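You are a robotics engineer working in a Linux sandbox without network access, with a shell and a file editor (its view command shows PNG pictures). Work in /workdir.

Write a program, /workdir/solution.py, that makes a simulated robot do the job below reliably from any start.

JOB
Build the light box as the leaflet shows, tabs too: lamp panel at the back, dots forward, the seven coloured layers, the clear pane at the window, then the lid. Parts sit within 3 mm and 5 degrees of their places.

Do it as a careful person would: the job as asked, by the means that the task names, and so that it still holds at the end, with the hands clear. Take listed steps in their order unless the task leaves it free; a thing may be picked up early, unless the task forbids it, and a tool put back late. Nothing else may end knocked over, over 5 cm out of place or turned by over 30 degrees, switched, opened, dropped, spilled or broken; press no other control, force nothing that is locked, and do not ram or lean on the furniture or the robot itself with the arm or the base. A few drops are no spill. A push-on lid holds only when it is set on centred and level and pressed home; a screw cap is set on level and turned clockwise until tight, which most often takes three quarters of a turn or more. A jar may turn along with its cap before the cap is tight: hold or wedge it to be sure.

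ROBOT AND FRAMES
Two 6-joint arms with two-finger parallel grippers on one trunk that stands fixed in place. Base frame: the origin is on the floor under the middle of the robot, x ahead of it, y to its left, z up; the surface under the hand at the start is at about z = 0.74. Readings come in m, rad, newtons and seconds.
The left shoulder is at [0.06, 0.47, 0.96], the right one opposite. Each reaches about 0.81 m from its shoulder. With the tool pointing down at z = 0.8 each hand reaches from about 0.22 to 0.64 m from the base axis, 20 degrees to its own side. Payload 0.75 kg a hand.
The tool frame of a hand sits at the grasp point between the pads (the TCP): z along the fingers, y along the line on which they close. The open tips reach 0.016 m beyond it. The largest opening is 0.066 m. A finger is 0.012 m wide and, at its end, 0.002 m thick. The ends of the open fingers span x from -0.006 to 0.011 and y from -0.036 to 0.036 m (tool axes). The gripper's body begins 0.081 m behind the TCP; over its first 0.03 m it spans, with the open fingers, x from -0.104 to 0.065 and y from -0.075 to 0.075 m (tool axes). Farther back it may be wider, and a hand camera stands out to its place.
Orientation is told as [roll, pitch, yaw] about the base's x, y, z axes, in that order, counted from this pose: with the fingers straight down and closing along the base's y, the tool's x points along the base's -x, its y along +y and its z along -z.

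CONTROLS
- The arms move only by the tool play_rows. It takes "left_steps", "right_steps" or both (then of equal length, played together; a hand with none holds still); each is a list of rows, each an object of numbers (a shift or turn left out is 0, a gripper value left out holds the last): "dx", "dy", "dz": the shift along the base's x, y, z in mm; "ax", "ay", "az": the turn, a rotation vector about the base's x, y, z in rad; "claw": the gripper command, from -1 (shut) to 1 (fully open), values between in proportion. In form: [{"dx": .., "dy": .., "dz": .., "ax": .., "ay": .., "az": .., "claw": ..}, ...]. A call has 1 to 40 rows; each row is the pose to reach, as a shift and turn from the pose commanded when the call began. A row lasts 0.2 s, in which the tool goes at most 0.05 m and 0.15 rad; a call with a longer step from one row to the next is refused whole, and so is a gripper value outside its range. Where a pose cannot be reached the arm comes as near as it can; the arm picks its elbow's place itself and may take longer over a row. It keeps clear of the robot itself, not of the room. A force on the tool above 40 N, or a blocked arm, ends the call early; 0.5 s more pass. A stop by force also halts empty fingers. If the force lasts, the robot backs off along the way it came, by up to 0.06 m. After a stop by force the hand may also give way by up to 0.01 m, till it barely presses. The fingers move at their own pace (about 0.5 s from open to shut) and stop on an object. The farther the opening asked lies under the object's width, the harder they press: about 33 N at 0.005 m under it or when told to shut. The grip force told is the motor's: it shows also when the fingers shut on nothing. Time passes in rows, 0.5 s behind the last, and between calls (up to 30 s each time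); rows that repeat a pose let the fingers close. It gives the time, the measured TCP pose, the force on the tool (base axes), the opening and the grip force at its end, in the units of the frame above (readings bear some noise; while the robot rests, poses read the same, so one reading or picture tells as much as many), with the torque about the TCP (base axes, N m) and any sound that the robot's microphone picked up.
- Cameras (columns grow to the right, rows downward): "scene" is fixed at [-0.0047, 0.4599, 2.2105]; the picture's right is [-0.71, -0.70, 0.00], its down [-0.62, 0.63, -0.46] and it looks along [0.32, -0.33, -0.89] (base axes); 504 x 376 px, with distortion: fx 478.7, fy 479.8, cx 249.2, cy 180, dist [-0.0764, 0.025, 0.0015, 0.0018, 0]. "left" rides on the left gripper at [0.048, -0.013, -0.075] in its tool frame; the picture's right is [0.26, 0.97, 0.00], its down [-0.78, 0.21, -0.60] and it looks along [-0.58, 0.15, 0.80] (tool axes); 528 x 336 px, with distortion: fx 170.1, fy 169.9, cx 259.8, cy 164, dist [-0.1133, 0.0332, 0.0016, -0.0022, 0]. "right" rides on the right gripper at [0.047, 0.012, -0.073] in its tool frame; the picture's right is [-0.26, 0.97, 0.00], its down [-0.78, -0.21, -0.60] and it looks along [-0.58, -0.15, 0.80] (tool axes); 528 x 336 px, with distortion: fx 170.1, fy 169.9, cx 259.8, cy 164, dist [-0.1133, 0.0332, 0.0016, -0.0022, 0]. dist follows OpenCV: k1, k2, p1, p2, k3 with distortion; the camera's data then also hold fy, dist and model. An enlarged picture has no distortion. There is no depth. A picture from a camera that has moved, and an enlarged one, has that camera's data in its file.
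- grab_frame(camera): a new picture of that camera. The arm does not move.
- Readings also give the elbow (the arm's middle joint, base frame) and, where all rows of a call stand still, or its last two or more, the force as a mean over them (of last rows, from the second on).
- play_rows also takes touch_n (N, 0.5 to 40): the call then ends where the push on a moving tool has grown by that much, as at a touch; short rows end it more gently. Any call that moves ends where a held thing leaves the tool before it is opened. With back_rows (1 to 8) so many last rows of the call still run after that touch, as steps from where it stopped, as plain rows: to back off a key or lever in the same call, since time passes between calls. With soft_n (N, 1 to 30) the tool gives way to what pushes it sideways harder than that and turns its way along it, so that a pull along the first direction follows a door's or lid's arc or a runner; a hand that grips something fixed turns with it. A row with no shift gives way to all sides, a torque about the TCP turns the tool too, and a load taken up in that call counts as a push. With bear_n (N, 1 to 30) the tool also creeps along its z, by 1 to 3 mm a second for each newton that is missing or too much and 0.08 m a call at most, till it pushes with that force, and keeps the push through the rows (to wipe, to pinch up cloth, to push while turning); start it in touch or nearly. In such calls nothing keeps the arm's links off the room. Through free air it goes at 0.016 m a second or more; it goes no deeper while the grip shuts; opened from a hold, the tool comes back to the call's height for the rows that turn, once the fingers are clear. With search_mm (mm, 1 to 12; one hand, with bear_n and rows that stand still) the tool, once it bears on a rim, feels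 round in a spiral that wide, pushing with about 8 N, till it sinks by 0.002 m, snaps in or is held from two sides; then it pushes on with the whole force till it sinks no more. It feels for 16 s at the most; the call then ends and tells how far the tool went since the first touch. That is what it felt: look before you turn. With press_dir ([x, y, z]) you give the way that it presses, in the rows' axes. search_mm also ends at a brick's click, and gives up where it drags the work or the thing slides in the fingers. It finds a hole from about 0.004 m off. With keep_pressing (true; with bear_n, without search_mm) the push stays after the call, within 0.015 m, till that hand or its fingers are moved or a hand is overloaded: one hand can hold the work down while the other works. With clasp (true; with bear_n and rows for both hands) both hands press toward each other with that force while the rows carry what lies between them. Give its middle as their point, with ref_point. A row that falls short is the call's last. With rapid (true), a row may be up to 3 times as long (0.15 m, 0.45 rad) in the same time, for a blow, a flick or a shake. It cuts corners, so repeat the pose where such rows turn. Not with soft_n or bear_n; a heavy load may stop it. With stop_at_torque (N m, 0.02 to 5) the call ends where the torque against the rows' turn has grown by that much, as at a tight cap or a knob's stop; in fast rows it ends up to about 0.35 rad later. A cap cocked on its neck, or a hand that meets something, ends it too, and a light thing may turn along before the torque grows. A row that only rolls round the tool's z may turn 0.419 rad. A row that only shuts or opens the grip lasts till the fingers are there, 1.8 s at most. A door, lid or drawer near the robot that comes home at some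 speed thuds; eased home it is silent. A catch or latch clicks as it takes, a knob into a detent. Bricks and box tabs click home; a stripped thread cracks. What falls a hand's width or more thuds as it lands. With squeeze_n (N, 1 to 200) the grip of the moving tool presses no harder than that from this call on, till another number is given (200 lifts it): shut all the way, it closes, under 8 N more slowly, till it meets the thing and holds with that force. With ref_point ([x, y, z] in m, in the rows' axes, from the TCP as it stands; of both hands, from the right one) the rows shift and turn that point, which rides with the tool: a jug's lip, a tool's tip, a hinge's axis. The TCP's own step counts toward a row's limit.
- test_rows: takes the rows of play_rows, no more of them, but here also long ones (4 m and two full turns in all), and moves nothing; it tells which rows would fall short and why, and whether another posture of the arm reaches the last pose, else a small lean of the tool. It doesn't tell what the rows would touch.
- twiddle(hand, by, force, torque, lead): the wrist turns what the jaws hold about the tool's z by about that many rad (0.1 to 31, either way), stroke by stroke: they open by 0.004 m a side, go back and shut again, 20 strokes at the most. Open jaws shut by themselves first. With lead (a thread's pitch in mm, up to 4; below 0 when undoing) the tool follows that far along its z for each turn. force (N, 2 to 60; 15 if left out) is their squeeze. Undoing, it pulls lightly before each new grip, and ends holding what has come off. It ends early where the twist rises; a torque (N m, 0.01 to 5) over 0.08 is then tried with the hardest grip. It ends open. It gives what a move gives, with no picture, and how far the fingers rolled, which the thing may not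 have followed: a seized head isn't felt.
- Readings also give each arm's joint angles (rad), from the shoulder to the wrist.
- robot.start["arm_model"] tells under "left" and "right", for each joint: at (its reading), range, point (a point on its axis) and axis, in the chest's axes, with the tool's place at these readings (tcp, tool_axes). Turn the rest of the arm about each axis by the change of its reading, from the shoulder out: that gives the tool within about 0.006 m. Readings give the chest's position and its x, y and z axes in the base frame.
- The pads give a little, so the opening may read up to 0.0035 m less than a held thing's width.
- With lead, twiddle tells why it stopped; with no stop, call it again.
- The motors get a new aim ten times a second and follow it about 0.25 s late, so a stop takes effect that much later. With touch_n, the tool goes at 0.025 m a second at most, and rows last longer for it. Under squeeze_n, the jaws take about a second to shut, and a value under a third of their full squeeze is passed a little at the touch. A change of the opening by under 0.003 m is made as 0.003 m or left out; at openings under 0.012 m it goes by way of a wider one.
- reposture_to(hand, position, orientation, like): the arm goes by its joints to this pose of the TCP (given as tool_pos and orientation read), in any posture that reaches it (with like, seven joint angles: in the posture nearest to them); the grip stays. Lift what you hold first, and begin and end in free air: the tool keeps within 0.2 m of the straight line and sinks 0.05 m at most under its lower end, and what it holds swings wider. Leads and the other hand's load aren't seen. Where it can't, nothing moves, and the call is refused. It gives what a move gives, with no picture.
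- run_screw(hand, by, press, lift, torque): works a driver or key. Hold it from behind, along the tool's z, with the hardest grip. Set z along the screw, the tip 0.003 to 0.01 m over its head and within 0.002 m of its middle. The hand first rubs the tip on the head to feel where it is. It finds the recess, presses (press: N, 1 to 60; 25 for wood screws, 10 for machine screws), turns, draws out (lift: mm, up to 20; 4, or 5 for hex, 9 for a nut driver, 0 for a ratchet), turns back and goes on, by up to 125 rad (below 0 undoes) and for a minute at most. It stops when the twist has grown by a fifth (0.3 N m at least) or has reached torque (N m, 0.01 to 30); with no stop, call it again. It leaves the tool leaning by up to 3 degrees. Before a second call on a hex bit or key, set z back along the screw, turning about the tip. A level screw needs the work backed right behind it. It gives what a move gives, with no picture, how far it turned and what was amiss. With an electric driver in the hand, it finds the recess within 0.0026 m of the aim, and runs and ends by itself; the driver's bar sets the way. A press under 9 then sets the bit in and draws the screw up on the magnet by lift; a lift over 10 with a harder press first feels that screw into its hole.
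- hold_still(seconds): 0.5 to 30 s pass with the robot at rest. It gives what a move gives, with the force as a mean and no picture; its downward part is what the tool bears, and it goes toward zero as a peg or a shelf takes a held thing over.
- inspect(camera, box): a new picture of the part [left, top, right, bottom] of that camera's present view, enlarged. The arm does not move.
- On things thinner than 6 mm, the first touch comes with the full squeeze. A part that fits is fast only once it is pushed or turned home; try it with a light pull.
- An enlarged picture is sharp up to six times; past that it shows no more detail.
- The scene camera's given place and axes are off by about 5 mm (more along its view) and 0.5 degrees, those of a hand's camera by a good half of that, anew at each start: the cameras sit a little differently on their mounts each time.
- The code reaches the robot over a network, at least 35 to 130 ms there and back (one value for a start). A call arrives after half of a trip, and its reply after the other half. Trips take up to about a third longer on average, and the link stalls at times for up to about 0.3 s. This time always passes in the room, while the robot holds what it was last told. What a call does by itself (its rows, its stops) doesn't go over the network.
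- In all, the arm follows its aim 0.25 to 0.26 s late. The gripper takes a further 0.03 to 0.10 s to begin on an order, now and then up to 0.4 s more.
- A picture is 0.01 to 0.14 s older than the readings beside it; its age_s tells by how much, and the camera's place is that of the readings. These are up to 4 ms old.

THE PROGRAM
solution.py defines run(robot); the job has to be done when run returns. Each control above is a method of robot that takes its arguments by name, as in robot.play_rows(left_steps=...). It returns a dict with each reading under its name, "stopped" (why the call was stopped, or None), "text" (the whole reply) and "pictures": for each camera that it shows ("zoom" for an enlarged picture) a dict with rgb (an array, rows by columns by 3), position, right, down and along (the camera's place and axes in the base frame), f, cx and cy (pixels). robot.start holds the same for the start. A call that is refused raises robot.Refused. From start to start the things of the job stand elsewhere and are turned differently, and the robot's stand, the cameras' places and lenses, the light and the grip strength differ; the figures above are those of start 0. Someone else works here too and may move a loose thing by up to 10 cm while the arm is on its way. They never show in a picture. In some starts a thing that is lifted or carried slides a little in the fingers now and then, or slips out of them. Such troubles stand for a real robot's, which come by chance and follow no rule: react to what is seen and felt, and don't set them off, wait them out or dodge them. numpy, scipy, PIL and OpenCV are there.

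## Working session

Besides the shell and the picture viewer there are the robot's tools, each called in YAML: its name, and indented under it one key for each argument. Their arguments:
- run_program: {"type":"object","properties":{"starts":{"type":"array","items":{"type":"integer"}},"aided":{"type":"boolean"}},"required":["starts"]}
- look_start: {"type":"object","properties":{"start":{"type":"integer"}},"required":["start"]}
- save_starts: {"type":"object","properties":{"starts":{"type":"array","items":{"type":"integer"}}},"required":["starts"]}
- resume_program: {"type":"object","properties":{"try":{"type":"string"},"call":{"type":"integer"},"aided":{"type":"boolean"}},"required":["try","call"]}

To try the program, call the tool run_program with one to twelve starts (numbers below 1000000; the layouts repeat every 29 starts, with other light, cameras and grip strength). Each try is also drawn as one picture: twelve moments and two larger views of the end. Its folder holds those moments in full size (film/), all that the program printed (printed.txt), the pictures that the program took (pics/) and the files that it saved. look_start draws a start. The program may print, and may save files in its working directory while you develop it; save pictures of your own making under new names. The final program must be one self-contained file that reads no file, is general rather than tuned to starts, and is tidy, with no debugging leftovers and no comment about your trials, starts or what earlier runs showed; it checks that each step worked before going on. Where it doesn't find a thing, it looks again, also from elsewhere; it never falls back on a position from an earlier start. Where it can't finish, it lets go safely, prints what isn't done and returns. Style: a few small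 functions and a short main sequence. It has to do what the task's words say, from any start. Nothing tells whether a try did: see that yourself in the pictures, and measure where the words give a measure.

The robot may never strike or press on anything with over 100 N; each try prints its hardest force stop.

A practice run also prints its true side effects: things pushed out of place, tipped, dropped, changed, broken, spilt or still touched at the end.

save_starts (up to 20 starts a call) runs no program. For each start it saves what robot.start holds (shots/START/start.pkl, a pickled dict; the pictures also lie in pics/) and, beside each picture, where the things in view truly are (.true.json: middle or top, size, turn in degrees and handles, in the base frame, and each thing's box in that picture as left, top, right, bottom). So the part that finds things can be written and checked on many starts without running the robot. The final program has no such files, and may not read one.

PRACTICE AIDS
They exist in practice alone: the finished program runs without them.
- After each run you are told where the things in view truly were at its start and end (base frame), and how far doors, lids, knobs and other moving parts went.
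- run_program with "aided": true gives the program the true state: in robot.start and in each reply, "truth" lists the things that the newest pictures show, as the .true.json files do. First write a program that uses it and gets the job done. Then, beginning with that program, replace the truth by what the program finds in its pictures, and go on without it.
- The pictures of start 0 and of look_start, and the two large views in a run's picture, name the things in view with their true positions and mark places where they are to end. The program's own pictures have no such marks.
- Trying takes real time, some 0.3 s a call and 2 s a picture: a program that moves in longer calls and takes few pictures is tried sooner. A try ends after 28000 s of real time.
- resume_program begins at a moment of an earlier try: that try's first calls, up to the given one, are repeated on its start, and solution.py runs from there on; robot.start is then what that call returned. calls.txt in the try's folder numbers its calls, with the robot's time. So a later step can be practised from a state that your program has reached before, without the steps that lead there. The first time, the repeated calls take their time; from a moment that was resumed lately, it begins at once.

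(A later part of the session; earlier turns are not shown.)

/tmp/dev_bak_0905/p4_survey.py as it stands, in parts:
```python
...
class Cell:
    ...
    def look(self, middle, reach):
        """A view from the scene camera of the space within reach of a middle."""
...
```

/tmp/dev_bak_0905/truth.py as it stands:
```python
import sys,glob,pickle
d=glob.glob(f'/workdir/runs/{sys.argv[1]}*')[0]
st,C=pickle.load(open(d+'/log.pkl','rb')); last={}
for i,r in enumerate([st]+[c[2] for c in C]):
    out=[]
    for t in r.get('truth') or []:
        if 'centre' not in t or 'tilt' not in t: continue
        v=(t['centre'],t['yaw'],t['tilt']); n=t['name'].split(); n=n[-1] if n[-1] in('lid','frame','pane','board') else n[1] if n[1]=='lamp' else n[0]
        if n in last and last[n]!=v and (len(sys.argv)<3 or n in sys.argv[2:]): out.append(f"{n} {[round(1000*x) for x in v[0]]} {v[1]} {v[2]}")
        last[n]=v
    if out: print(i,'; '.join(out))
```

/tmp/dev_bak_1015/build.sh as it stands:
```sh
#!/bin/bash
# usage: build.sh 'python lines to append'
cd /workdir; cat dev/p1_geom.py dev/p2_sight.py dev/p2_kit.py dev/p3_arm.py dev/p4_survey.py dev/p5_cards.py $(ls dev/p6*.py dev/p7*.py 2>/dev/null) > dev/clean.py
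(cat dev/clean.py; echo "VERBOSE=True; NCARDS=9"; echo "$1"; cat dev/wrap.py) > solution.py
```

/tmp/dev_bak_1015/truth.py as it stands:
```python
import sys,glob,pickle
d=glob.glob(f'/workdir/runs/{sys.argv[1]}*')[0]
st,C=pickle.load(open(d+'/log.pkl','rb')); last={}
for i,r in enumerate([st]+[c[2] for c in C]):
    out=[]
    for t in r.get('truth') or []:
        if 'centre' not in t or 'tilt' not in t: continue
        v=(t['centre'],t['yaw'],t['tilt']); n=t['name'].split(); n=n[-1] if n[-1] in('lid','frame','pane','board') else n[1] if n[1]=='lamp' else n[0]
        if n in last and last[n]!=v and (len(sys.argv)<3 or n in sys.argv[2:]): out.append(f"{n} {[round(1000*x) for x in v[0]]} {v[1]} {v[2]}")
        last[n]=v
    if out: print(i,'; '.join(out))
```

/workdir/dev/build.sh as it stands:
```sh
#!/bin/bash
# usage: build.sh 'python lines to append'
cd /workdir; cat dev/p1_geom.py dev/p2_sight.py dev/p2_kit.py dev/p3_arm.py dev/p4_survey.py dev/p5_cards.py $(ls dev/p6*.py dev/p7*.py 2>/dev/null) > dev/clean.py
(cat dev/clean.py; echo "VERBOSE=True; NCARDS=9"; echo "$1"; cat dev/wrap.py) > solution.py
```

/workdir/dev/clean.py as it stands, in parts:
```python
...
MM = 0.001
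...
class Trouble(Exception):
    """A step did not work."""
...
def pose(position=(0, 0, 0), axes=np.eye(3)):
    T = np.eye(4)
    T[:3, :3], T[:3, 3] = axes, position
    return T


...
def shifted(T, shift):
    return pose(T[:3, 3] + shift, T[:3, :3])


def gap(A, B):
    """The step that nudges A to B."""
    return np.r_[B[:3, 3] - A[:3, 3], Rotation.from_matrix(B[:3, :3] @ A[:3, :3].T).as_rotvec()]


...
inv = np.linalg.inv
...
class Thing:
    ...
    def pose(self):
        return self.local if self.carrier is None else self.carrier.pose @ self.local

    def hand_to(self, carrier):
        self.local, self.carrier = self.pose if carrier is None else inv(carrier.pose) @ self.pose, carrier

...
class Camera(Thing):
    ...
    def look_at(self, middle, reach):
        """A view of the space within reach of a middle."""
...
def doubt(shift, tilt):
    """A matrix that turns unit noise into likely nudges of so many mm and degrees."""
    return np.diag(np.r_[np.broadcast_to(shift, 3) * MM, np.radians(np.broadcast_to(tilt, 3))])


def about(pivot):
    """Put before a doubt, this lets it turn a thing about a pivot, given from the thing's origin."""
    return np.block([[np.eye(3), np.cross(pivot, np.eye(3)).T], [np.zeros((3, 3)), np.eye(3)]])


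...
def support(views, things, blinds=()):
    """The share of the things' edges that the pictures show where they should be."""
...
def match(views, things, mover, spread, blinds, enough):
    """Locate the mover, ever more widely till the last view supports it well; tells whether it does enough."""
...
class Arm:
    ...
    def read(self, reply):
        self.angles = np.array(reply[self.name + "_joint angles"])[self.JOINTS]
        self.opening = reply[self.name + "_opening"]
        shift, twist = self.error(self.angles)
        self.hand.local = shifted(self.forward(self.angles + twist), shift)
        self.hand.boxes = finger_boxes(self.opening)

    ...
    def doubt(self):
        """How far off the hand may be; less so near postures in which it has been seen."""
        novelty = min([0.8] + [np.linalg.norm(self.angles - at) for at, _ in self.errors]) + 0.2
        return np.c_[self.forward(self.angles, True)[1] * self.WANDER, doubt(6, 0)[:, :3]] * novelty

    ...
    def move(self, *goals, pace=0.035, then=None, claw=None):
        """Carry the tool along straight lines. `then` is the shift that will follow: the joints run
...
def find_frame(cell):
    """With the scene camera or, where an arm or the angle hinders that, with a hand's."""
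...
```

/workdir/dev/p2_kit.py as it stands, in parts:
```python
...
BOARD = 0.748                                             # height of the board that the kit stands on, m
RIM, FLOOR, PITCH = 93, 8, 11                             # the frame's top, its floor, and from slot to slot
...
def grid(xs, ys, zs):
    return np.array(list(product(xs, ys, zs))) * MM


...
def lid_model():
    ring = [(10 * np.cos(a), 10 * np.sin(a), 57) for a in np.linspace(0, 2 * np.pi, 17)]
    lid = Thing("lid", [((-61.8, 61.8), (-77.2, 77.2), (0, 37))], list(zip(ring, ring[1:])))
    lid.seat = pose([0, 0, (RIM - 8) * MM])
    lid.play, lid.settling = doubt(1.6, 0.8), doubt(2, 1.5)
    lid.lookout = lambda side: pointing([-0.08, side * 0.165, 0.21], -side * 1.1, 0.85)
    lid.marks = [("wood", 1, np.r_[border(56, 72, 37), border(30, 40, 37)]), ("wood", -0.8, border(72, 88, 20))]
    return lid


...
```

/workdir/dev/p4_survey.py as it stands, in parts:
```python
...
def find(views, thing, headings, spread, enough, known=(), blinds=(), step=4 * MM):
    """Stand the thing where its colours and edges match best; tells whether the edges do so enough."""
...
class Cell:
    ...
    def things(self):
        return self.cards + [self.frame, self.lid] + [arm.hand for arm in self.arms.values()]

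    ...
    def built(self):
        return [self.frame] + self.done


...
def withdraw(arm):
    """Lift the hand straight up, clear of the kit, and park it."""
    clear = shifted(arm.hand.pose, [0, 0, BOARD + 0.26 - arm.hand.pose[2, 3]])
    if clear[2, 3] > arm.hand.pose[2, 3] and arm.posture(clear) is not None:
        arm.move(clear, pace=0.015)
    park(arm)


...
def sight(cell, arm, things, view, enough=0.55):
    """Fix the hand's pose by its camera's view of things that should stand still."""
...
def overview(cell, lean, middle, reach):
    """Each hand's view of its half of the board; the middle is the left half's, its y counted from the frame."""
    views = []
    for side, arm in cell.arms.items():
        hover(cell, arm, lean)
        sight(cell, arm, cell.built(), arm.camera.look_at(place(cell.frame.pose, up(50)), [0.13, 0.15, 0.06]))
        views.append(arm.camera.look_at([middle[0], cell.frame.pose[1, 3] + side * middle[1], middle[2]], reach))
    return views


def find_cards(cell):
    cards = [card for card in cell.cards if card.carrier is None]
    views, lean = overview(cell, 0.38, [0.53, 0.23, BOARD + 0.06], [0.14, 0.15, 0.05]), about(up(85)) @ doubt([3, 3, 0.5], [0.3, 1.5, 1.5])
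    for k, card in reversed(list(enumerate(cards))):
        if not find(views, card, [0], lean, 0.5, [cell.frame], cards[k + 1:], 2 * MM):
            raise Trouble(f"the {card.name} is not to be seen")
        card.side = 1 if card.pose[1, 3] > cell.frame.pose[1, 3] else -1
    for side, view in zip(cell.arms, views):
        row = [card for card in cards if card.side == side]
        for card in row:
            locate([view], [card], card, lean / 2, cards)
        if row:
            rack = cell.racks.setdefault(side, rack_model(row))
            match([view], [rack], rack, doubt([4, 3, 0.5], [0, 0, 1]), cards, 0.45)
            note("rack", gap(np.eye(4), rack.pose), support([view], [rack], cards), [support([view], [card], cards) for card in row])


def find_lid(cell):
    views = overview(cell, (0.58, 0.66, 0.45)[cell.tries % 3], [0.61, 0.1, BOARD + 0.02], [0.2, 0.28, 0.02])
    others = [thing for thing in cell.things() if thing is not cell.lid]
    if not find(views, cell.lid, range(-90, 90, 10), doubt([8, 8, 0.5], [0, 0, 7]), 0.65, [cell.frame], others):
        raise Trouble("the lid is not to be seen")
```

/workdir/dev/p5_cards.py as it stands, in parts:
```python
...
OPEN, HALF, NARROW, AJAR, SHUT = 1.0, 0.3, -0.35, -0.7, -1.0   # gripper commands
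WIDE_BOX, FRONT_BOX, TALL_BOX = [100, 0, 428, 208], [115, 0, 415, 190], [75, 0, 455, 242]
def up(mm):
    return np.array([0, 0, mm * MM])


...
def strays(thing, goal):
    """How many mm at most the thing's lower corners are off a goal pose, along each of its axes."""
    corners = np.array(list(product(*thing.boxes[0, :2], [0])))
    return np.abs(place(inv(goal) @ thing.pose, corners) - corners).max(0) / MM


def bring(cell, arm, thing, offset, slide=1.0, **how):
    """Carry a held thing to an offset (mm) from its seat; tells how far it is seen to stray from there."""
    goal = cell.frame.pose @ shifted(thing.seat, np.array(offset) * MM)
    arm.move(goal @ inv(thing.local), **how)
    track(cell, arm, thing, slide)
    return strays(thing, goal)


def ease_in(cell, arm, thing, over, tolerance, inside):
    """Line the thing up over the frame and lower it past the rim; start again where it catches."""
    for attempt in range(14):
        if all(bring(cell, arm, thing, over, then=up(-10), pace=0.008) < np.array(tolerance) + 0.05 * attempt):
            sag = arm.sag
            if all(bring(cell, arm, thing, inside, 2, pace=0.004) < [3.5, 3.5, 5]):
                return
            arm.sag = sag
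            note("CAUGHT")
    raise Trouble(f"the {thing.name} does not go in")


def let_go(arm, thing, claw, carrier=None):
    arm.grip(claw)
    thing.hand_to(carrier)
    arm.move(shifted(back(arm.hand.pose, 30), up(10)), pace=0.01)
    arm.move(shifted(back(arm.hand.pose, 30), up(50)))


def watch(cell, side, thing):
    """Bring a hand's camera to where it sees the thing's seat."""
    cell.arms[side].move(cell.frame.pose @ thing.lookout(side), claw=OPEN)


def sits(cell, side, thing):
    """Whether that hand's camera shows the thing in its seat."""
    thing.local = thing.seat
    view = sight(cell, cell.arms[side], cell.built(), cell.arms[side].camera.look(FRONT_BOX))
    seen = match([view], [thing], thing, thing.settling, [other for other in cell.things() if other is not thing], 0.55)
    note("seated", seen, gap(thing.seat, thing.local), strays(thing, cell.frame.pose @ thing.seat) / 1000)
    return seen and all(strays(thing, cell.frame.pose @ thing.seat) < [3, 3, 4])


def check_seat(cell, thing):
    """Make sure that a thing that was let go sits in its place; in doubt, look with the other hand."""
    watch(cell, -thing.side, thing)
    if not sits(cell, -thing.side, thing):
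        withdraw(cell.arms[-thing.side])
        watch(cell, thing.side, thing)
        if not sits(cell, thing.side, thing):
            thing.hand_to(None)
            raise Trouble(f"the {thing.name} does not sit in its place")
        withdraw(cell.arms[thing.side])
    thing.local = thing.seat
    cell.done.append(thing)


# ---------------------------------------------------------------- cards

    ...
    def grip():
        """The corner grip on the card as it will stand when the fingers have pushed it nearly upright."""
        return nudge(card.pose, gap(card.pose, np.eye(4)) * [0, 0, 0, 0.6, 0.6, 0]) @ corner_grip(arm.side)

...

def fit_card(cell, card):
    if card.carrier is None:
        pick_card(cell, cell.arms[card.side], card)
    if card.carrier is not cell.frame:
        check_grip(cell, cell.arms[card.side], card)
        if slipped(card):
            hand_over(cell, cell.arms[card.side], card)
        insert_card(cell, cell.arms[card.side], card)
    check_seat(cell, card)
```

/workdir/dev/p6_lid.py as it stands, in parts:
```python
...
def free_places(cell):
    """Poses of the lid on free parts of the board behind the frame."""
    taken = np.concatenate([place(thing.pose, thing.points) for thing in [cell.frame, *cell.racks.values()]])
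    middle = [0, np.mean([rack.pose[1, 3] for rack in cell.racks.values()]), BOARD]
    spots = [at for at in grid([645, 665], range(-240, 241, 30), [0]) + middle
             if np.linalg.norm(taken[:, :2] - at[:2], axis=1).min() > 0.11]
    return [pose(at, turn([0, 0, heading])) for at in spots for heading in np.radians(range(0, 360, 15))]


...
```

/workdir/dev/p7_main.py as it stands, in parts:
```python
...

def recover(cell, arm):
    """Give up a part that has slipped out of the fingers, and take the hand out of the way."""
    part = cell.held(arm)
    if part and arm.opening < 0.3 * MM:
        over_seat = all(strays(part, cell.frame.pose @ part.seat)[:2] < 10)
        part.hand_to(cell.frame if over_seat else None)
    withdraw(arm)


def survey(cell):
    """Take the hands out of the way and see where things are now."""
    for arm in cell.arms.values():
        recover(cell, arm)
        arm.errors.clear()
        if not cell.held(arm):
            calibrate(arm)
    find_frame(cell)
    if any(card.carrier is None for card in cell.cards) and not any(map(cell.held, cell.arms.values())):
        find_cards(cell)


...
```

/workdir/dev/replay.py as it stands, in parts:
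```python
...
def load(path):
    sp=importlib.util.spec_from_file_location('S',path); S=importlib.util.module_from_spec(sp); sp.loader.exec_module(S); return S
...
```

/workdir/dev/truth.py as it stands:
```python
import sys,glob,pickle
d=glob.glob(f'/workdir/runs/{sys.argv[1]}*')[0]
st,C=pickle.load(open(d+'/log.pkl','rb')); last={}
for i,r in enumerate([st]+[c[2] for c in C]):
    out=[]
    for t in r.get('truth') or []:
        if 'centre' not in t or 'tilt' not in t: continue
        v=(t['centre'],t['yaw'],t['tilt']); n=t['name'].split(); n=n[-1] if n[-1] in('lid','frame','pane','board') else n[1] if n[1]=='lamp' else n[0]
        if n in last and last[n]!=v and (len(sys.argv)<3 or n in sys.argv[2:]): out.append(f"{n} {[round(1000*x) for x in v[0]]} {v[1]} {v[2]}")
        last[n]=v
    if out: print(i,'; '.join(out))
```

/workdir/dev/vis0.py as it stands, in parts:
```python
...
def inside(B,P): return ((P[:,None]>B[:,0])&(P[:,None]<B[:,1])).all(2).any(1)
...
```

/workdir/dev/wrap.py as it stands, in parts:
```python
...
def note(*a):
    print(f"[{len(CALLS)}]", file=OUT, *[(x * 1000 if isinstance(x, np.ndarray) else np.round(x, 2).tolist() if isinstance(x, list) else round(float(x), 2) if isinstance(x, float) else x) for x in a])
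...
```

```bash
cd /workdir/dev && awk -F'[][]' '$2>=268 && $2<=300' ../runs/028_start127/notes.txt | grep -v poor | cut -c1-150; python truth.py 028_start127 pane | tail -12 | tr '\n' '|'; echo; awk -F'[][]' '$2==55' ../runs/027_start93/notes.txt | cut -c1-150; python - <<'E'
import re,glob,pickle,numpy as np
np.set_printoptions(precision=1,suppress=True)
rows=[]
for d in sorted(glob.glob('/workdir/runs/02[578]*')):
    st,C=pickle.load(open(d+'/log.pkl','rb')); L=open(d+'/notes.txt').read().splitlines()
    H=[(int(m[1]),np.array(m[2].split(),float)) for m in (re.match(r'\[(\d+)\] held lid +\[([^\]]*)\]',l) for l in L) if m]
    caught={int(l[1:l.index(']')]) for l in L if 'CAUGHT' in l}
    def tr(i):
        T=C[i-1][2]['truth']; f=[t for t in T if 'frame' in t['name']]; o=[t for t in T if 'wooden' in t['name']]
        return (np.array(o[0]['centre'])-f[0]['centre'])*1000-[0,0,67] if f and o else np.zeros(3)
    for (i,a),(j,b) in zip(H,H[1:]):
        if j in caught or j==H[-1][0]: print(d[-3:],'C' if j in caught else '-','before',a[:3],a[5],'true',tr(i),'after',b[:3],b[3:],'true',tr(j))
    # weakest seat supports
for d in sorted(glob.glob('/workdir/runs/02[78]*')):
    L=open(d+'/notes.txt').read().splitlines()
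    S={l[:l.index(']')] for l in L if 'seated' in l}
    w={}
    for l in L:
        if 'poor' in l and l[:l.index(']')] in S: k=l[:l.index(']')]+l.split()[2]; w[k]=max(w.get(k,0),float(l.split()[-1]))
    if w: print(d[-3:],w)
E
```

```text
[268] rack [ -0.6 -22.6  16.3  -4.3  -1.1   4.8] 0.76 0.86
[270] rack [-1.3  2.2 -0.9 -0.6 -0.4  3. ] 0.7 0.8
[276] grip clear True [17.7  0.   4.  26.1  4.1  5.6] [0.89, 0.84, 0.5, 0.42, 0.5, 0.34, 0.3, 0.32, 0.33, 0.45]
[279] held clear [ -0.7   1.4 139.3   8.   10.4  18.2] [17.5 -0.   3.4  4.5 -0.6  1.7] [0.82, 0.72] [0.84, 0.86]
[283] held clear [  1.    2.9 140.1  13.2   7.1  14.5] [17.5 -0.1  3.8  6.1 -4.6  3.2] [0.84, 0.62] [0.85, 0.82]
[286] held clear [  1.3   4.2 139.9  16.9   7.3  15. ] [17.5 -0.2  4.5  5.2 -8.9  3.5] [0.82, 0.69] [0.84, 0.81]
[289] held clear [  1.5   3.  140.    5.4   6.   12.3] [17.3 -0.   3.6  7.5  1.6  4.2] [0.83, 0.7] [0.84, 0.81]
[292] held clear [  1.6   4.6 139.4  13.5   5.2  16.2] [17.6 -0.2  4.9  5.  -7.1  1. ] [0.88, 0.63] [0.84, 0.8]
[300] held clear [  2.3   9.9 130.   -7.7   2.1   1.2] [-2.3  0.   0.4  6.3 -4.1  3.9] [0.72, 0.72] [0.81, 0.86]
296 pane [453, 33, 948] -89.0 1|297 pane [454, 33, 947] -89.0 1|298 pane [454, 40, 939] -90.0 0|301 pane [448, 28, 919] -90.0 0|302 pane [450, 30, 903] -90.0 0|304 pane [450, 30, 902] -90.0 0|305 pane [451, 30, 902] -90.0 0|307 pane [451, 30, 901] -90.0 0|308 pane [451, 31, 885] -90.0 0|311 pane [451, 30, 837] -90.0 0|312 pane [451, 30, 809] -90.0 0|347 pane [450, 29, 809] -90.0 0|
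[55] seated True [ 0.1 -0.2  3.6  2.8  0.6  0.1] [0.1 0.2 3.8]
t32 C before [ 0.   0.5 15.3] 0.8 true [-1.  1. 16.] after [-0.4  0.5  2.2] [-27.7  -4.5  -2.5] true [-1.  1.  2.]
t32 - before [ 0.8 -1.  13.5] 2.2 true [ 0. -1. 14.] after [-0.3  0.7  0.2] [-3.2 -2.8 -1.5] true [-1.  1. -0.]
t33 C before [-0.3 -1.4 10.4] 3.7 true [ 0. -2. 11.] after [ 2.  -1.1  4.1] [ 9.3 43.  11.6] true [ 2. -1.  5.]
t33 C before [ 1.3  0.6 15.9] 1.8 true [ 0.  1. 17.] after [0.  0.6 6.3] [-28.2  -2.5  -5.1] true [-1.  2.  7.]
t33 C before [ 0.2  0.7 15.9] 1.0 true [-1.  1. 17.] after [0.4 1.3 6.5] [-24.6  -2.9   6.7] true [0. 2. 7.]
t33 C before [ 0.6  1.2 13.4] -0.6 true [ 0.  1. 14.] after [-0.1  0.8  6.2] [-33.9  -3.7  14.2] true [-1.  2.  6.]
t33 - before [ 0.4 -0.1 12.6] -2.3 true [ 0.  0. 12.] after [-0.6  0.7  0.3] [-2.4 -2.9  6.5] true [-1.  1.  1.]
t59 - before [-1.2  1.1 11.9] 1.6 true [-2.  0. 12.] after [ 1.1 -1.5 -0.3] [-3.9  2.3  0.2] true [ 1. -1.  1.]
100 C before [ 0.5  0.  11.4] -0.5 true [-1. -1. 13.] after [ 1.2 -0.7  5.1] [-5.6 33.9  0.5] true [1. 0. 6.]
100 C before [ 1.   0.7 14.8] -2.8 true [ 0.  2. 16.] after [1.  0.4 4.8] [-29.3  -4.2  -2. ] true [0. 3. 6.]
100 - before [ 0.3 -0.5 14.4] -6.8 true [-1.  2. 16.] after [ 1.5 -0.4 -0.8] [-1.3  0.5  0.7] true [1. 1. 1.]
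t47 - before [ 0.3 -1.2 13.7] -2.0 true [-1.  0. 15.] after [-0.3  0.2 -0.3] [-0.9 -5.3  1. ] true [-1.  1.  1.]
t76 - before [-0.5  0.8 12. ] -0.8 true [ 0.  0. 12.] after [ 0.5 -1.2  0.4] [-7.7  0.7  1.2] true [ 1. -1. -0.]
t87 - before [ 0.5  0.4 14.2] -1.4 true [ 0.  0. 14.] after [0.9 1.2 0.4] [-5.6 -0.7 -0.1] true [ 1.  1. -0.]
t89 - before [ 0.3 -0.5 13.5] -2.0 true [-1.  0. 15.] after [-0.3  0.2 -0.3] [-5.7 -3.7  4.1] true [-1.  1.  1.]
t90 C before [ 0.8  0.9 15.8] 1.3 true [ 2.  0. 16.] after [ 2.8 -0.5  2.9] [ 2.  64.   3.9] true [4. 0. 4.]
t90 C before [-1.2  0.9 14.1] -2.9 true [-1.  1. 15.] after [-0.7  1.   3.9] [-59.9  -3.2   0.3] true [-1.  3.  4.]
t90 - before [ 1.1  0.1 13.2] -0.1 true [ 1.  0. 14.] after [-0.3  0.9  0.1] [-6.6 -2.7  0.2] true [-1.  1. -0.]
t91 C before [ 1.1 -1.  10.6] 3.5 true [-1.  2. 13.] after [-1.3  3.3  7.6] [-3.9 -4.5 -2.5] true [-2.  5.  8.]
t91 C before [ 0.1  0.2 11.8] -0.8 true [-2.  2. 14.] after [ 0.1 -0.9  3.4] [-54.8 -10.9   2.9] true [-1.  2.  5.]
t91 C before [-1.3 -1.3 10.5] 0.1 true [-3.  1. 13.] after [0.9 2.2 6. ] [-31.4  -2.3  -4.4] true [0. 4. 7.]
t91 C before [ 1.7 -0.1 14.8] -0.2 true [ 1.  1. 16.] after [ 2.6 -1.3  6.5] [-13.4  24.2  -7.2] true [2. 0. 7.]
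t91 - before [ 0.9 -0.6 14.4] 2.9 true [-1.  1. 16.] after [ 0.3 -1.2 -0.4] [-10.2  -0.8  -6.2] true [ 0.  0. -0.]
t93 - before [ 0.3  0.5 12. ] 2.7 true [ 0.  0. 13.] after [-0.3  0.   0.2] [-5.6 -0.8  4.7] true [-1.  0. -0.]
t94 - before [ 1.  -0.9 13.7] -4.6 true [ 0.  0. 14.] after [-0.9  0.4  0.1] [-3.4 -2.1 -2.4] true [-1.  1. -0.]
t95 - before [-0.1  0.  12.2] -8.1 true [ 0. -1. 13.] after [ 0.2 -0.2 -0.2] [-0.6 -1.7  6.9] true [ 0.  0. -0.]
t97 - before [ 0.7  0.2 12.1] -4.2 true [ 0.  0. 13.] after [ 0.4 -1.1  0.1] [-3.9 -5.   1.9] true [ 0. -1. -0.]
t99 - before [-0.4 -0.4 13.6] 3.7 true [-1.  0. 14.] after [ 0.8 -0.  -0.4] [-3.8 -5.2  3.2] true [ 0.  1. -0.]
118 - before [-0.5 -0.3 14.8] -3.3 true [-1.  0. 15.] after [-0.2  1.3  0.1] [-1.1 -1.4  3.8] true [ 0.  1. -0.]
119 C before [ 0.9 -0.2 14.6] 3.8 true [ 2. -1. 15.] after [ 3.1 -1.   5.3] [-2.8 31.   0.7] true [ 3. -1.  6.]
119 - before [ 0.7  0.2 15.2] 5.2 true [ 0.  1. 16.] after [ 1.1  0.3 -0.4] [-3.7 -6.8  2.1] true [ 0.  1. -0.]
120 - before [-0.7  0.1 11.5] 4.7 true [ 0. -2. 12.] after [-1.1 -0.3  0.6] [-6.9 -2.   1.1] true [-1. -1. -0.]
121 - before [-0.4 -0.4 13.6] -5.2 true [-1.  0. 14.] after [ 0.5 -0.8 -0.2] [-2.7 -2.6 -2. ] true [ 0. -1. -0.]
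125 C before [-0.1  0.5 12. ] 1.8 true [-1.  1. 13.] after [-0.8  0.9  5.5] [-56.4  12.7   4.4] true [-1.  3.  6.]
125 - before [ 0.1  0.6 11.5] -3.5 true [-1.  1. 13.] after [-0.3 -0.5 -0.1] [-8.  -2.  -6.2] true [-1.  0. -0.]
127 C before [ 0.2 -0.6 11.1] -9.0 true [-1.  0. 13.] after [ 0.6 -0.5  0.9] [-15.5  -9.2  -5. ] true [0. 0. 2.]
127 - before [ 0.3  1.1 12.1] -3.9 true [ 0.  0. 14.] after [-0.3 -0.8  0.4] [-7.8 -9.5 -4. ] true [0. 0. 1.]
130 - before [-0.2  1.4 14.2] 3.5 true [ 0.  0. 14.] after [0.3 1.3 1.3] [0.  0.1 4.7] true [1. 1. 1.]
131 - before [ 0.3  0.1 15.2] 4.5 true [ 0. -1. 15.] after [-0.6  1.8  0.7] [-6.2  0.1 -3. ] true [ 0.  1. -0.]
132 C before [ 1.1 -0.4 13.8] -0.2 true [ 1.  0. 15.] after [ 1.7 -0.3  4.8] [-12.5  46.   -8.4] true [2. 1. 6.]
132 C before [ 0.7 -0.3 13. ] -4.2 true [ 0.  1. 14.] after [ 0.5 -0.1  0.7] [-18.9  -1.7  -7.2] true [1. 1. 1.]
132 C before [ 1.3  0.4 14.1] 2.0 true [ 1.  1. 15.] after [2.4 2.2 7.5] [-10.4   1.8  -2.2] true [2. 3. 8.]
132 C before [ 1.2  0.6 13.2] -0.5 true [ 1.  2. 14.] after [2.4 1.9 7.5] [-6.2 -3.8  0.7] true [1. 3. 8.]
132 C before [-0.6  0.8 11.6] -0.4 true [-2.  1. 12.] after [0.4 1.3 6.2] [-22.   -2.7   6.8] true [-1.  3.  7.]
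132 C before [ 0.8  0.  13.4] -1.8 true [ 0.  1. 15.] after [0.2 1.9 5.6] [-27.1  -5.5  13. ] true [-1.  3.  7.]
132 C before [ 0.2  0.2 12.7] 0.6 true [-1.  1. 14.] after [-0.3  2.9  7.6] [-6.1 -5.2 12.1] true [-1.  4.  8.]
132 - before [ 0.4  0.3 11. ] -1.4 true [ 0.  0. 11.] after [0.1 0.1 0.5] [-3.8 -4.5  0.8] true [0. 0. 1.]
133 - before [-0.4 -0.9 13.8] 1.8 true [-1. -1. 14.] after [ 0.8 -0.2  0.4] [-7.9 -1.7  3.3] true [ 1. -1.  1.]
134 - before [ 1.1  1.2 14.4] 1.6 true [ 1.  1. 15.] after [-0.5  0.5  0.2] [-3.  -3.3 -2.4] true [-1.  0. -0.]
135 - before [ 1.1 -1.  14.6] 2.6 true [ 0.  0. 16.] after [ 0.4 -1.4 -0.7] [-5.5 -5.   2.6] true [-1.  0.  1.]
100 {'[87pink': 0.65, '[194green': 0.66}
t76 {'[81pink': 0.67}
t87 {'[352clear': 0.64}
t91 {'[85pink': 0.65, '[184green': 0.66, '[254blue': 0.65}
t99 {'[215teal': 0.67}
119 {'[164yellow': 0.66}
125 {'[256blue': 0.65}
132 {'[312clear': 0.67}
134 {'[331clear': 0.6}
135 {'[333clear': 0.6}
```

```bash
cd /workdir/dev && cp -r /workdir/dev /tmp/dev_bak_1150 && python - <<'E'
def edit(path,*pairs):
    s=open(path).read()
    for a,b in pairs:
        assert s.count(a)==1,(path,a,s.count(a))
        s=s.replace(a,b)
    open(path,'w').write(s)
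s=open('p5_cards.py').read()
old_ease=s[s.index('def ease_in'):s.index('def let_go')]
old_seat=s[s.index('def sits'):s.index('# ---------------------------------------------------------------- cards')]
edit('p5_cards.py',(old_ease,'''def ease_in(cell, arm, thing, over, tolerance, inside):
    """Line the thing up over the frame and lower it past the rim; where it catches, aim a little the other way."""
    aside = np.zeros(3)
    for attempt in range(14):
        if all(bring(cell, arm, thing, aside + over, then=up(-10), pace=0.008) < np.add(tolerance, 0.05 * attempt)):
            sag = arm.sag
            if all(bring(cell, arm, thing, aside + inside, 2, pace=0.004) < [3.5, 3.5, 5]):
                return
            miss = gap(thing.seat, inv(cell.frame.pose) @ thing.pose)[:2] / MM - inside[:2]
            arm.sag, aside[:2] = sag, np.clip(0.5 * (aside[:2] - miss), -1, 1)
            note("CAUGHT", aside / 1000)
    raise Trouble(f"the {thing.name} does not go in")


'''),(old_seat,'''def sits(cell, side, thing):
    """Whether that hand's camera shows the thing in its seat."""
    arm, others, thing.local = cell.arms[side], [other for other in cell.things() if other is not thing], thing.seat
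    watch(cell, side, thing)
    view = sight(cell, arm, cell.built(), arm.camera.look(FRONT_BOX))
    seen = match([view], [thing], thing, thing.settling, others, 0.5)
    note("seated", seen, gap(thing.seat, thing.local), support([view], [thing], others), strays(thing, cell.frame.pose @ thing.seat) / 1000)
    return seen and all(strays(thing, cell.frame.pose @ thing.seat) < [3, 3, 4])


def check_seat(cell, thing):
    """Make sure that a thing that was let go sits in its place; in doubt, look with the other hand."""
    if not sits(cell, -thing.side, thing):
        withdraw(cell.arms[-thing.side])
        if not sits(cell, thing.side, thing):
            thing.hand_to(None if thing is cell.lid else cell.frame)
            raise Trouble(f"the {thing.name} does not sit in its place")
        withdraw(cell.arms[thing.side])
    thing.local = thing.seat
    cell.done.append(thing)


'''))
s=open('p4_survey.py').read()
edit('p4_survey.py',(s[s.index('def find_lid'):],'''def find_lid(cell):
    """Look for it flat on the board, then tilted, then near where it was last."""
    lid, last, others = cell.lid, cell.lid.local, [thing for thing in cell.things() if thing is not cell.lid]
    views = overview(cell, (0.58, 0.66, 0.45)[cell.tries % 3], [0.115, 0.1, 0.02], [0.2, 0.28, 0.02])
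    for spread in (doubt([8, 8, 0.5], [0, 0, 7]), doubt(10, 7)):
        if find(views, lid, range(-90, 90, 10), spread, 0.65, [cell.frame], others):
            return
    lid.local = last
    if not match(views, [lid], lid, doubt(3, 2), others, 0.65):
        raise Trouble("the lid is not to be seen")
'''),
('''    """Each hand's view of its half of the board; the middle is the left half's, its y counted from the frame."""''',
 '''    """Each hand's view of its half of the board; the middle is the left half's, counted from the frame."""'''),
("arm.camera.look_at([middle[0], cell.frame.pose[1, 3] + side * middle[1], middle[2]], reach)","arm.camera.look_at(cell.frame.pose[:3, 3] + np.multiply(middle, [1, side, 1]), reach)"),
("    views, lean = overview(cell, 0.38, [0.53, 0.23, BOARD + 0.06], [0.14, 0.15, 0.05]), about(up(85)) @ doubt([3, 3, 0.5], [0.3, 1.5, 1.5])\n",
 "    views = overview(cell, 0.38, [0.035, 0.23, 0.06], [0.14, 0.15, 0.05])\n    lean = about(up(85)) @ doubt([3, 3, 0.5], [0.3, 1.5, 1.5])\n"))
edit('p6_lid.py',("    middle = [0, np.mean([rack.pose[1, 3] for rack in cell.racks.values()]), BOARD]\n    spots = [at for at in grid([645, 665], range(-240, 241, 30), [0]) + middle\n",
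"    middle = [cell.frame.pose[0, 3], np.mean([rack.pose[1, 3] for rack in cell.racks.values()]), BOARD]\n    spots = [at for at in grid([150, 170], range(-240, 241, 30), [0]) + middle\n"))
E
cat > /tmp/exp_lid.py <<'E'
_ease_in, _take = ease_in, take
ST = dict(drop=1, perch=1)
def ease_in(cell, arm, thing, over, tol, inside):
    if thing is cell.lid and ST['perch']:
        ST['perch'] = 0
        bring(cell, arm, thing, [0, 5, 16], pace=0.008); bring(cell, arm, thing, [0, 5, 9], pace=0.004); return
    _ease_in(cell, arm, thing, over, tol, inside)
_put = put_lid_on
def put_lid_on(cell, arm, lid):
    if ST['drop']:
        ST['drop'] = 0
        arm.move(shifted(arm.hand.pose, [-0.055, 0, 0.03])); arm.grip(HALF); arm.grip(SHUT)
        raise Trouble("test drop")
    _put(cell, arm, lid)
def fit_card(cell, card):
    if card is cell.cards[0] or card.side < 0: _fit(cell, card)
    else: cell.skip = 1; card.carrier = cell.frame; card.local = pose([0, 0, -1]); cell.done.append(card)
E
python - <<'E'
s=open('/tmp/exp_lid.py').read(); s=s[:s.index('def fit_card')]; open('/tmp/exp_lid.py','w').write(s)
E
./build.sh "VERBOSE=False; NCARDS=9
$(cat /tmp/exp_lid.py)" && cd .. && python -c "import solution; print('ok')"
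```

```text
ok
```

run_program:
  starts: [125,132]
  aided: true

```text
start 125: the program ran to its end; ended at 647 s after 467 calls; force stops 0; side effects: none; picture: runs/029_start125/film.png
truly, at the start (base frame, m): clear pane middle [0.432, -0.175, 0.801], turned -90.0 degrees; purple landscape layer middle [0.492, 0.235, 0.801], turned -90.0 degrees; blue landscape layer middle [0.465, -0.175, 0.801], turned -90.0 degrees; teal landscape layer middle [0.452, 0.235, 0.801], turned -90.0 degrees; green landscape layer middle [0.502, -0.175, 0.801], turned -90.0 degrees; yellow landscape layer middle [0.572, 0.235, 0.801], turned -90.0 degrees; orange landscape layer middle [0.532, 0.235, 0.801], turned -90.0 degrees; pink landscape layer middle [0.537, -0.175, 0.801], turned -90.0 degrees; white lamp panel middle [0.612, 0.235, 0.801], turned -90.0 degrees; wooden light box lid middle [0.623, -0.169, 0.776], turned -80.0 degrees; white light box frame middle [0.495, 0.03, 0.794], turned -90.0 degrees; slate project board middle [0.565, 0.03, 0.755], turned -90.0 degrees; teal box lid flap middle [0.6, 0.914, 0.741], turned to 0.0 degrees (shut 90.0, open 0.0); teal box right lid wing middle [0.5, 1.006, 0.741], turned to 0.0 degrees (shut 90.0, open 0.0)
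truly, at the end (base frame, m): clear pane middle [0.451, 0.031, 0.809], turned -90.0 degrees; purple landscape layer middle [0.462, 0.03, 0.809], turned -90.0 degrees; teal landscape layer middle [0.484, 0.031, 0.809], turned -90.0 degrees; orange landscape layer middle [0.517, 0.031, 0.809], turned -90.0 degrees; wooden light box lid middle [0.496, 0.04, 0.863], turned -90.0 degrees
truly, parts that move: teal box lid flap turns from 90 (shut) to 0 (open) degrees: 0 at the start, 0 to 0 on the way, 0 at the end; teal box right lid wing turns from 90 (shut) to 0 (open) degrees: 0 at the start, 0 to 0 on the way, 0 at the end
Trouble: test drop
Trouble: the lid does not sit in its place
Trouble: the frame is not to be seen
Trouble: the frame is not to be seen
Trouble: the frame is not to be seen
Trouble: the frame is not to be seen
Trouble: the frame is not to be seen
Trouble: the frame is not to be seen
Trouble: the frame is not to be seen
Trouble: the frame is not to be seen
Not in place: lid
cpu 81 t 647.3 calls 467 pics 187

start 132: the program ran to its end; ended at 697 s after 491 calls; force stops 0; side effects: none; picture: runs/029_start132/film.png
truly, at the start (base frame, m): clear pane middle [0.432, -0.175, 0.801], turned -90.0 degrees; purple landscape layer middle [0.492, 0.235, 0.801], turned -90.0 degrees; blue landscape layer middle [0.465, -0.175, 0.801], turned -90.0 degrees; teal landscape layer middle [0.452, 0.235, 0.801], turned -90.0 degrees; green landscape layer middle [0.502, -0.175, 0.801], turned -90.0 degrees; yellow landscape layer middle [0.572, 0.235, 0.801], turned -90.0 degrees; orange landscape layer middle [0.532, 0.235, 0.801], turned -90.0 degrees; pink landscape layer middle [0.537, -0.175, 0.801], turned -90.0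 degrees; white lamp panel middle [0.612, 0.235, 0.801], turned -90.0 degrees; wooden light box lid middle [0.667, -0.171, 0.776], turned -63.0 degrees; white light box frame middle [0.495, 0.03, 0.794], turned -90.0 degrees; slate project board middle [0.565, 0.03, 0.755], turned -90.0 degrees
truly, at the end (base frame, m): clear pane middle [0.45, 0.03, 0.809], turned -90.0 degrees; purple landscape layer middle [0.462, 0.03, 0.809], turned -90.0 degrees; blue landscape layer middle [0.473, 0.03, 0.809], turned -90.0 degrees; teal landscape layer middle [0.484, 0.03, 0.809], turned -90.0 degrees; green landscape layer middle [0.495, 0.03, 0.809], turned -90.0 degrees; yellow landscape layer middle [0.506, 0.03, 0.809], turned -90.0 degrees; orange landscape layer middle [0.517, 0.03, 0.809], turned -90.0 degrees; pink landscape layer middle [0.528, 0.03, 0.809], turned -90.0 degrees; white lamp panel middle [0.539, 0.03, 0.809], turned -90.0 degrees; wooden light box lid middle [0.489, 0.04, 0.868], turned -90.0 degrees
Trouble: test drop
Trouble: the lid does not sit in its place
Trouble: the frame is not to be seen
Trouble: the frame is not to be seen
Trouble: the frame is not to be seen
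Trouble: the frame is not to be seen
Trouble: the frame is not to be seen
Trouble: the frame is not to be seen
Trouble: the frame is not to be seen
Trouble: the frame is not to be seen
Not in place: lid
cpu 77 t 696.6 calls 491 pics 204
```

```bash
cd /workdir/dev && python truth.py 029_start125 lid | tr '\n' '|' | cut -c1-900; echo; grep -A1 "find lid" ../runs/029*/notes.txt | cut -c12-110; grep "seated" ../runs/029*/notes.txt | grep -v "True \[.*\[0\.. 0\.. [01]\..\]" | cut -c12-120; python - <<'E'
def edit(path,*pairs):
    s=open(path).read()
    for a,b in pairs:
        assert s.count(a)==1,(path,a,s.count(a))
        s=s.replace(a,b)
    open(path,'w').write(s)
edit('p7_main.py',('''        over_seat = all(strays(part, cell.frame.pose @ part.seat)[:2] < 10)
        part.hand_to(cell.frame if over_seat else None)
''','''        part.hand_to(cell.frame if over_seat(cell, part) else None)
'''),('''def recover(cell, arm):''','''def over_seat(cell, part):
    return np.linalg.norm(gap(cell.frame.pose @ part.seat, part.pose)[:2]) < 25 * MM


def recover(cell, arm):'''),('''    find_frame(cell)
''','''    if cell.lid.side is None or not over_seat(cell, cell.lid):
        find_frame(cell)
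'''))
edit('p2_kit.py',("    lid.seat = pose([0, 0, (RIM - 8) * MM])\n","    lid.seat, lid.side = pose([0, 0, (RIM - 8) * MM]), None\n"))
E
./build.sh "VERBOSE=False; NCARDS=9
$(cat /tmp/exp_lid.py)" && cd .. && python -c "import solution; print('ok')"
```

```text
325 lid [625, -169, 776] -81.0 0|326 lid [620, -178, 816] -81.0 1|327 lid [564, -173, 848] -80.0 1|328 lid [565, -173, 787] -80.0 11|358 lid [565, -173, 787] -80.0 10|359 lid [568, -180, 835] -81.0 11|360 lid [571, -199, 964] -81.0 10|361 lid [572, -199, 969] -81.0 10|362 lid [494, 35, 927] -90.0 1|363 lid [495, 35, 927] -90.0 1|364 lid [498, 28, 894] -91.0 1|366 lid [493, 37, 878] -90.0 1|368 lid [494, 35, 871] -90.0 0|370 lid [496, 40, 863] -90.0 5|

_start125/notes.txt:[316] find lid 0.80/0.88 0.69/0.88 0.64/0.56
_start125/notes.txt-[316]   at [ 614.2 -164.2  747.7   -0.    -0.   165.4]

_start125/notes.txt:[349] find lid 0.81/0.35 0.73/0.32 0.63/0.30
_start125/notes.txt-[349]   at [ 570.8 -171.8  747.9   -0.     0.   170.4]
_start125/notes.txt:[349] find lid 0.81/0.86 0.73/0.86 0.63/0.42
_start125/notes.txt-[349]   at [ 554.7 -172.3  757.2  -13.   168.9  168.1]

_start132/notes.txt:[337] find lid 0.72/0.88 0.69/0.88 0.65/0.57
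_start132/notes.txt-[337]   at [ 661.3 -173.2  747.6   -0.    -0.   472.4]

_start132/notes.txt:[370] find lid 0.79/0.50 0.73/0.53 0.64/0.39
_start132/notes.txt-[370]   at [ 604.2 -179.8  747.8    0.     0.   360.8]
_start132/notes.txt:[370] find lid 0.79/0.93 0.73/0.93 0.64/0.47
_start132/notes.txt-[370]   at [ 595.3 -178.2  757.8  140.8   34.1  464.6]
_start125/notes.txt:[374] seated True [  1.1   5.9   0.5 -99.1   0.9  -4.2] 0.87 [1.4 6.6 8.2]
_start125/notes.txt:[378] seated True [ -0.1   5.5   1.7 -88.2  -4.9  -4.3] 0.88 [0.5 6.1 8.8]
_start132/notes.txt:[115] seated True [ 0.   0.   0.  -0.4 -0.6  0.1] 0.97 [0. 0. 0.]
_start132/notes.txt:[395] seated True [  -1.8    5.     5.7 -116.9 -126.5    0.5] 0.74 [ 2.8  6.  22.4]
_start132/notes.txt:[399] seated True [  -2.9    6.1    7.7 -108.3 -131.8   -1.1] 0.92 [ 4.1  6.9 24.1]
ok
```

run_program:
  starts: [125,132]
  aided: true

```text
start 125: the program ran to its end; ended at 677 s after 502 calls; force stops 0; side effects: none; picture: runs/030_start125/film.png
truly, at the start (base frame, m): clear pane middle [0.432, -0.175, 0.801], turned -90.0 degrees; purple landscape layer middle [0.492, 0.235, 0.801], turned -90.0 degrees; blue landscape layer middle [0.465, -0.175, 0.801], turned -90.0 degrees; teal landscape layer middle [0.452, 0.235, 0.801], turned -90.0 degrees; green landscape layer middle [0.502, -0.175, 0.801], turned -90.0 degrees; yellow landscape layer middle [0.572, 0.235, 0.801], turned -90.0 degrees; orange landscape layer middle [0.532, 0.235, 0.801], turned -90.0 degrees; pink landscape layer middle [0.537, -0.175, 0.801], turned -90.0 degrees; white lamp panel middle [0.612, 0.235, 0.801], turned -90.0 degrees; wooden light box lid middle [0.623, -0.169, 0.776], turned -80.0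 degrees; white light box frame middle [0.495, 0.03, 0.794], turned -90.0 degrees; slate project board middle [0.565, 0.03, 0.755], turned -90.0 degrees; teal box lid flap middle [0.6, 0.914, 0.741], turned to 0.0 degrees (shut 90.0, open 0.0); teal box right lid wing middle [0.5, 1.006, 0.741], turned to 0.0 degrees (shut 90.0, open 0.0)
truly, at the end (base frame, m): clear pane middle [0.451, 0.03, 0.809], turned -90.0 degrees; purple landscape layer middle [0.462, 0.03, 0.809], turned -90.0 degrees; teal landscape layer middle [0.484, 0.031, 0.809], turned -90.0 degrees; orange landscape layer middle [0.516, 0.031, 0.809], turned -90.0 degrees; wooden light box lid middle [0.488, 0.039, 0.868], turned -91.0 degrees
truly, parts that move: teal box lid flap turns from 90 (shut) to 0 (open) degrees: 0 at the start, 0 to 0 on the way, 0 at the end; teal box right lid wing turns from 90 (shut) to 0 (open) degrees: 0 at the start, 0 to 0 on the way, 0 at the end
Trouble: test drop
Trouble: the lid does not sit in its place
Trouble: the fingers missed the lid
Trouble: the frame is not to be seen
Trouble: the frame is not to be seen
Trouble: the frame is not to be seen
Trouble: the frame is not to be seen
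Trouble: the frame is not to be seen
Trouble: the frame is not to be seen
Trouble: the frame is not to be seen
Not in place: lid
cpu 77 t 677.3 calls 502 pics 203

start 132: the program ran to its end; ended at 627 s after 449 calls; force stops 0; side effects: none; picture: runs/030_start132/film.png
truly, at the start (base frame, m): clear pane middle [0.432, -0.175, 0.801], turned -90.0 degrees; purple landscape layer middle [0.492, 0.235, 0.801], turned -90.0 degrees; blue landscape layer middle [0.465, -0.175, 0.801], turned -90.0 degrees; teal landscape layer middle [0.452, 0.235, 0.801], turned -90.0 degrees; green landscape layer middle [0.502, -0.175, 0.801], turned -90.0 degrees; yellow landscape layer middle [0.572, 0.235, 0.801], turned -90.0 degrees; orange landscape layer middle [0.532, 0.235, 0.801], turned -90.0 degrees; pink landscape layer middle [0.537, -0.175, 0.801], turned -90.0 degrees; white lamp panel middle [0.612, 0.235, 0.801], turned -90.0 degrees; wooden light box lid middle [0.667, -0.171, 0.776], turned -63.0 degrees; white light box frame middle [0.495, 0.03, 0.794], turned -90.0 degrees; slate project board middle [0.565, 0.03, 0.755], turned -90.0 degrees
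truly, at the end (base frame, m): clear pane middle [0.451, 0.03, 0.809], turned -90.0 degrees; purple landscape layer middle [0.462, 0.03, 0.809], turned -90.0 degrees; blue landscape layer middle [0.473, 0.029, 0.809], turned -90.0 degrees; teal landscape layer middle [0.484, 0.03, 0.809], turned -90.0 degrees; green landscape layer middle [0.495, 0.03, 0.809], turned -90.0 degrees; yellow landscape layer middle [0.506, 0.03, 0.809], turned -90.0 degrees; orange landscape layer middle [0.517, 0.029, 0.809], turned -90.0 degrees; pink landscape layer middle [0.528, 0.03, 0.809], turned -90.0 degrees; white lamp panel middle [0.539, 0.029, 0.809], turned -90.0 degrees; wooden light box lid middle [0.495, 0.03, 0.861], turned -90.0 degrees
Trouble: test drop
Trouble: the lid does not sit in its place
The light box is built.
cpu 59 t 626.9 calls 449 pics 179
```

```bash
cd /workdir/dev && python truth.py 030_start125 lid | tail -6| tr '\n' '|' | cut -c1-600; echo; awk -F'[][]' '$2>=385 && $2<=440' ../runs/030_start125/notes.txt | cut -c1-130 | head -24; echo; awk -F'[][]' '$2>=385 && $2<=430' ../runs/030_start132/notes.txt | grep -v held | cut -c1-130 | head -20
```

```text
378 lid [569, -196, 964] -82.0 11|379 lid [499, 34, 930] -90.0 1|381 lid [493, 30, 891] -91.0 1|383 lid [495, 35, 882] -90.0 0|385 lid [493, 35, 871] -90.0 0|387 lid [488, 39, 868] -91.0 10|

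[386] held lid [-1.5  4.5  9.1 -4.1 -0.7  1.8]  [0.88] [0.72]
[391] seated True [  -3.     4.3    6.1 -112.2 -129.4   -6.8] 0.84 [ 4.6  4.8 22.7]
[395] seated True [  -3.7    5.4    7.  -101.6 -133.8   -7.9] 0.89 [ 5.4  5.9 23. ]
[395] TROUBLE the lid does not sit in its place
[412]   poor right hand 1 [ -8.8   3.  -12.6  35.9  64.5 -25.4] 0.64
[413] find lid 0.41/0.46 0.34/0.41 0.40/0.28
[413]   at [ 796.4 -228.4  748.2    0.     0.   -30.5]
[413] find lid 0.41/0.70 0.34/0.68 0.42/0.26
[413]   at [ 782.8 -227.8  771.8    5.2 -142.   -18.6]
[415] ease 0.26
[417]   poor right hand 1 [  4.6  22.2  10.3  22.5 -73.7  67. ] 0.68
[417]   poor right hand 1 [  4.6  22.3  10.1  22.7 -75.5  67.7] 0.66
[417]   poor right hand 2.5 [ 0.9 -0.2  0.5 -2.2 -5.5  4.2] 0.03
[417]   poor right hand 2.5 [  2.9  22.1  12.7  18.4 -58.5  52.9] 0.61
[417]   poor right hand 6 [ 0.  0.  0.  0.  0. -0.] -0.02
[417]   poor right hand 6 [  4.6  22.2  10.3  22.5 -73.7  67. ] 0.63
[419]   poor right hand 1 [  6.7   6.2  17.7   4.3 -30.9  17.2] 0.7
[419]   poor right hand 1 [  8.3   4.6  17.4   3.5 -30.5  15.7] 0.67
[419]   poor right hand 2.5 [  8.2   6.8  17.5   4.1 -29.4  17.8] 0.67
[419]   poor right hand 2.5 [ 11.5   6.4  16.5   3.8 -31.5  17.5] 0.65
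[419]   poor right hand 6 [-23.1 -15.9 -79.1  -0.1 149.1 -86.8] -0.04
[419]   poor right hand 6 [-19.6  -4.4 -57.8 -10.3 101.2 -39.3] 0.36
[421] knob [  2.6   8.3  11.7  -5.1 -15.3  11.9]
[423] TROUBLE the fingers missed the lid

[396] seated True [  3.5  -0.4   3.3  -1.8  64.4 -13.7] 0.88 [4.7 1.2 7.5]
[400] seated True [  2.8  -0.4   4.2   1.2  68.7 -20.3] 0.95 [4.5 1.7 8.5]
[400] TROUBLE the lid does not sit in its place
[418] find lid 0.36/0.34 0.37/0.32 0.36/0.30
[418]   at [616.5 119.7 748.    0.   -0.   -8.2]
[418] find lid 0.37/0.41 0.36/0.42 0.37/0.33
[418]   at [ 565.7  -77.1  735.5   65.    -3.3 1580.1]
[420] ease 0.91
[426] knob [ 3.2 -0.2  0.6 -7.  -0.8  5.4]
[428] eases 0.91
```

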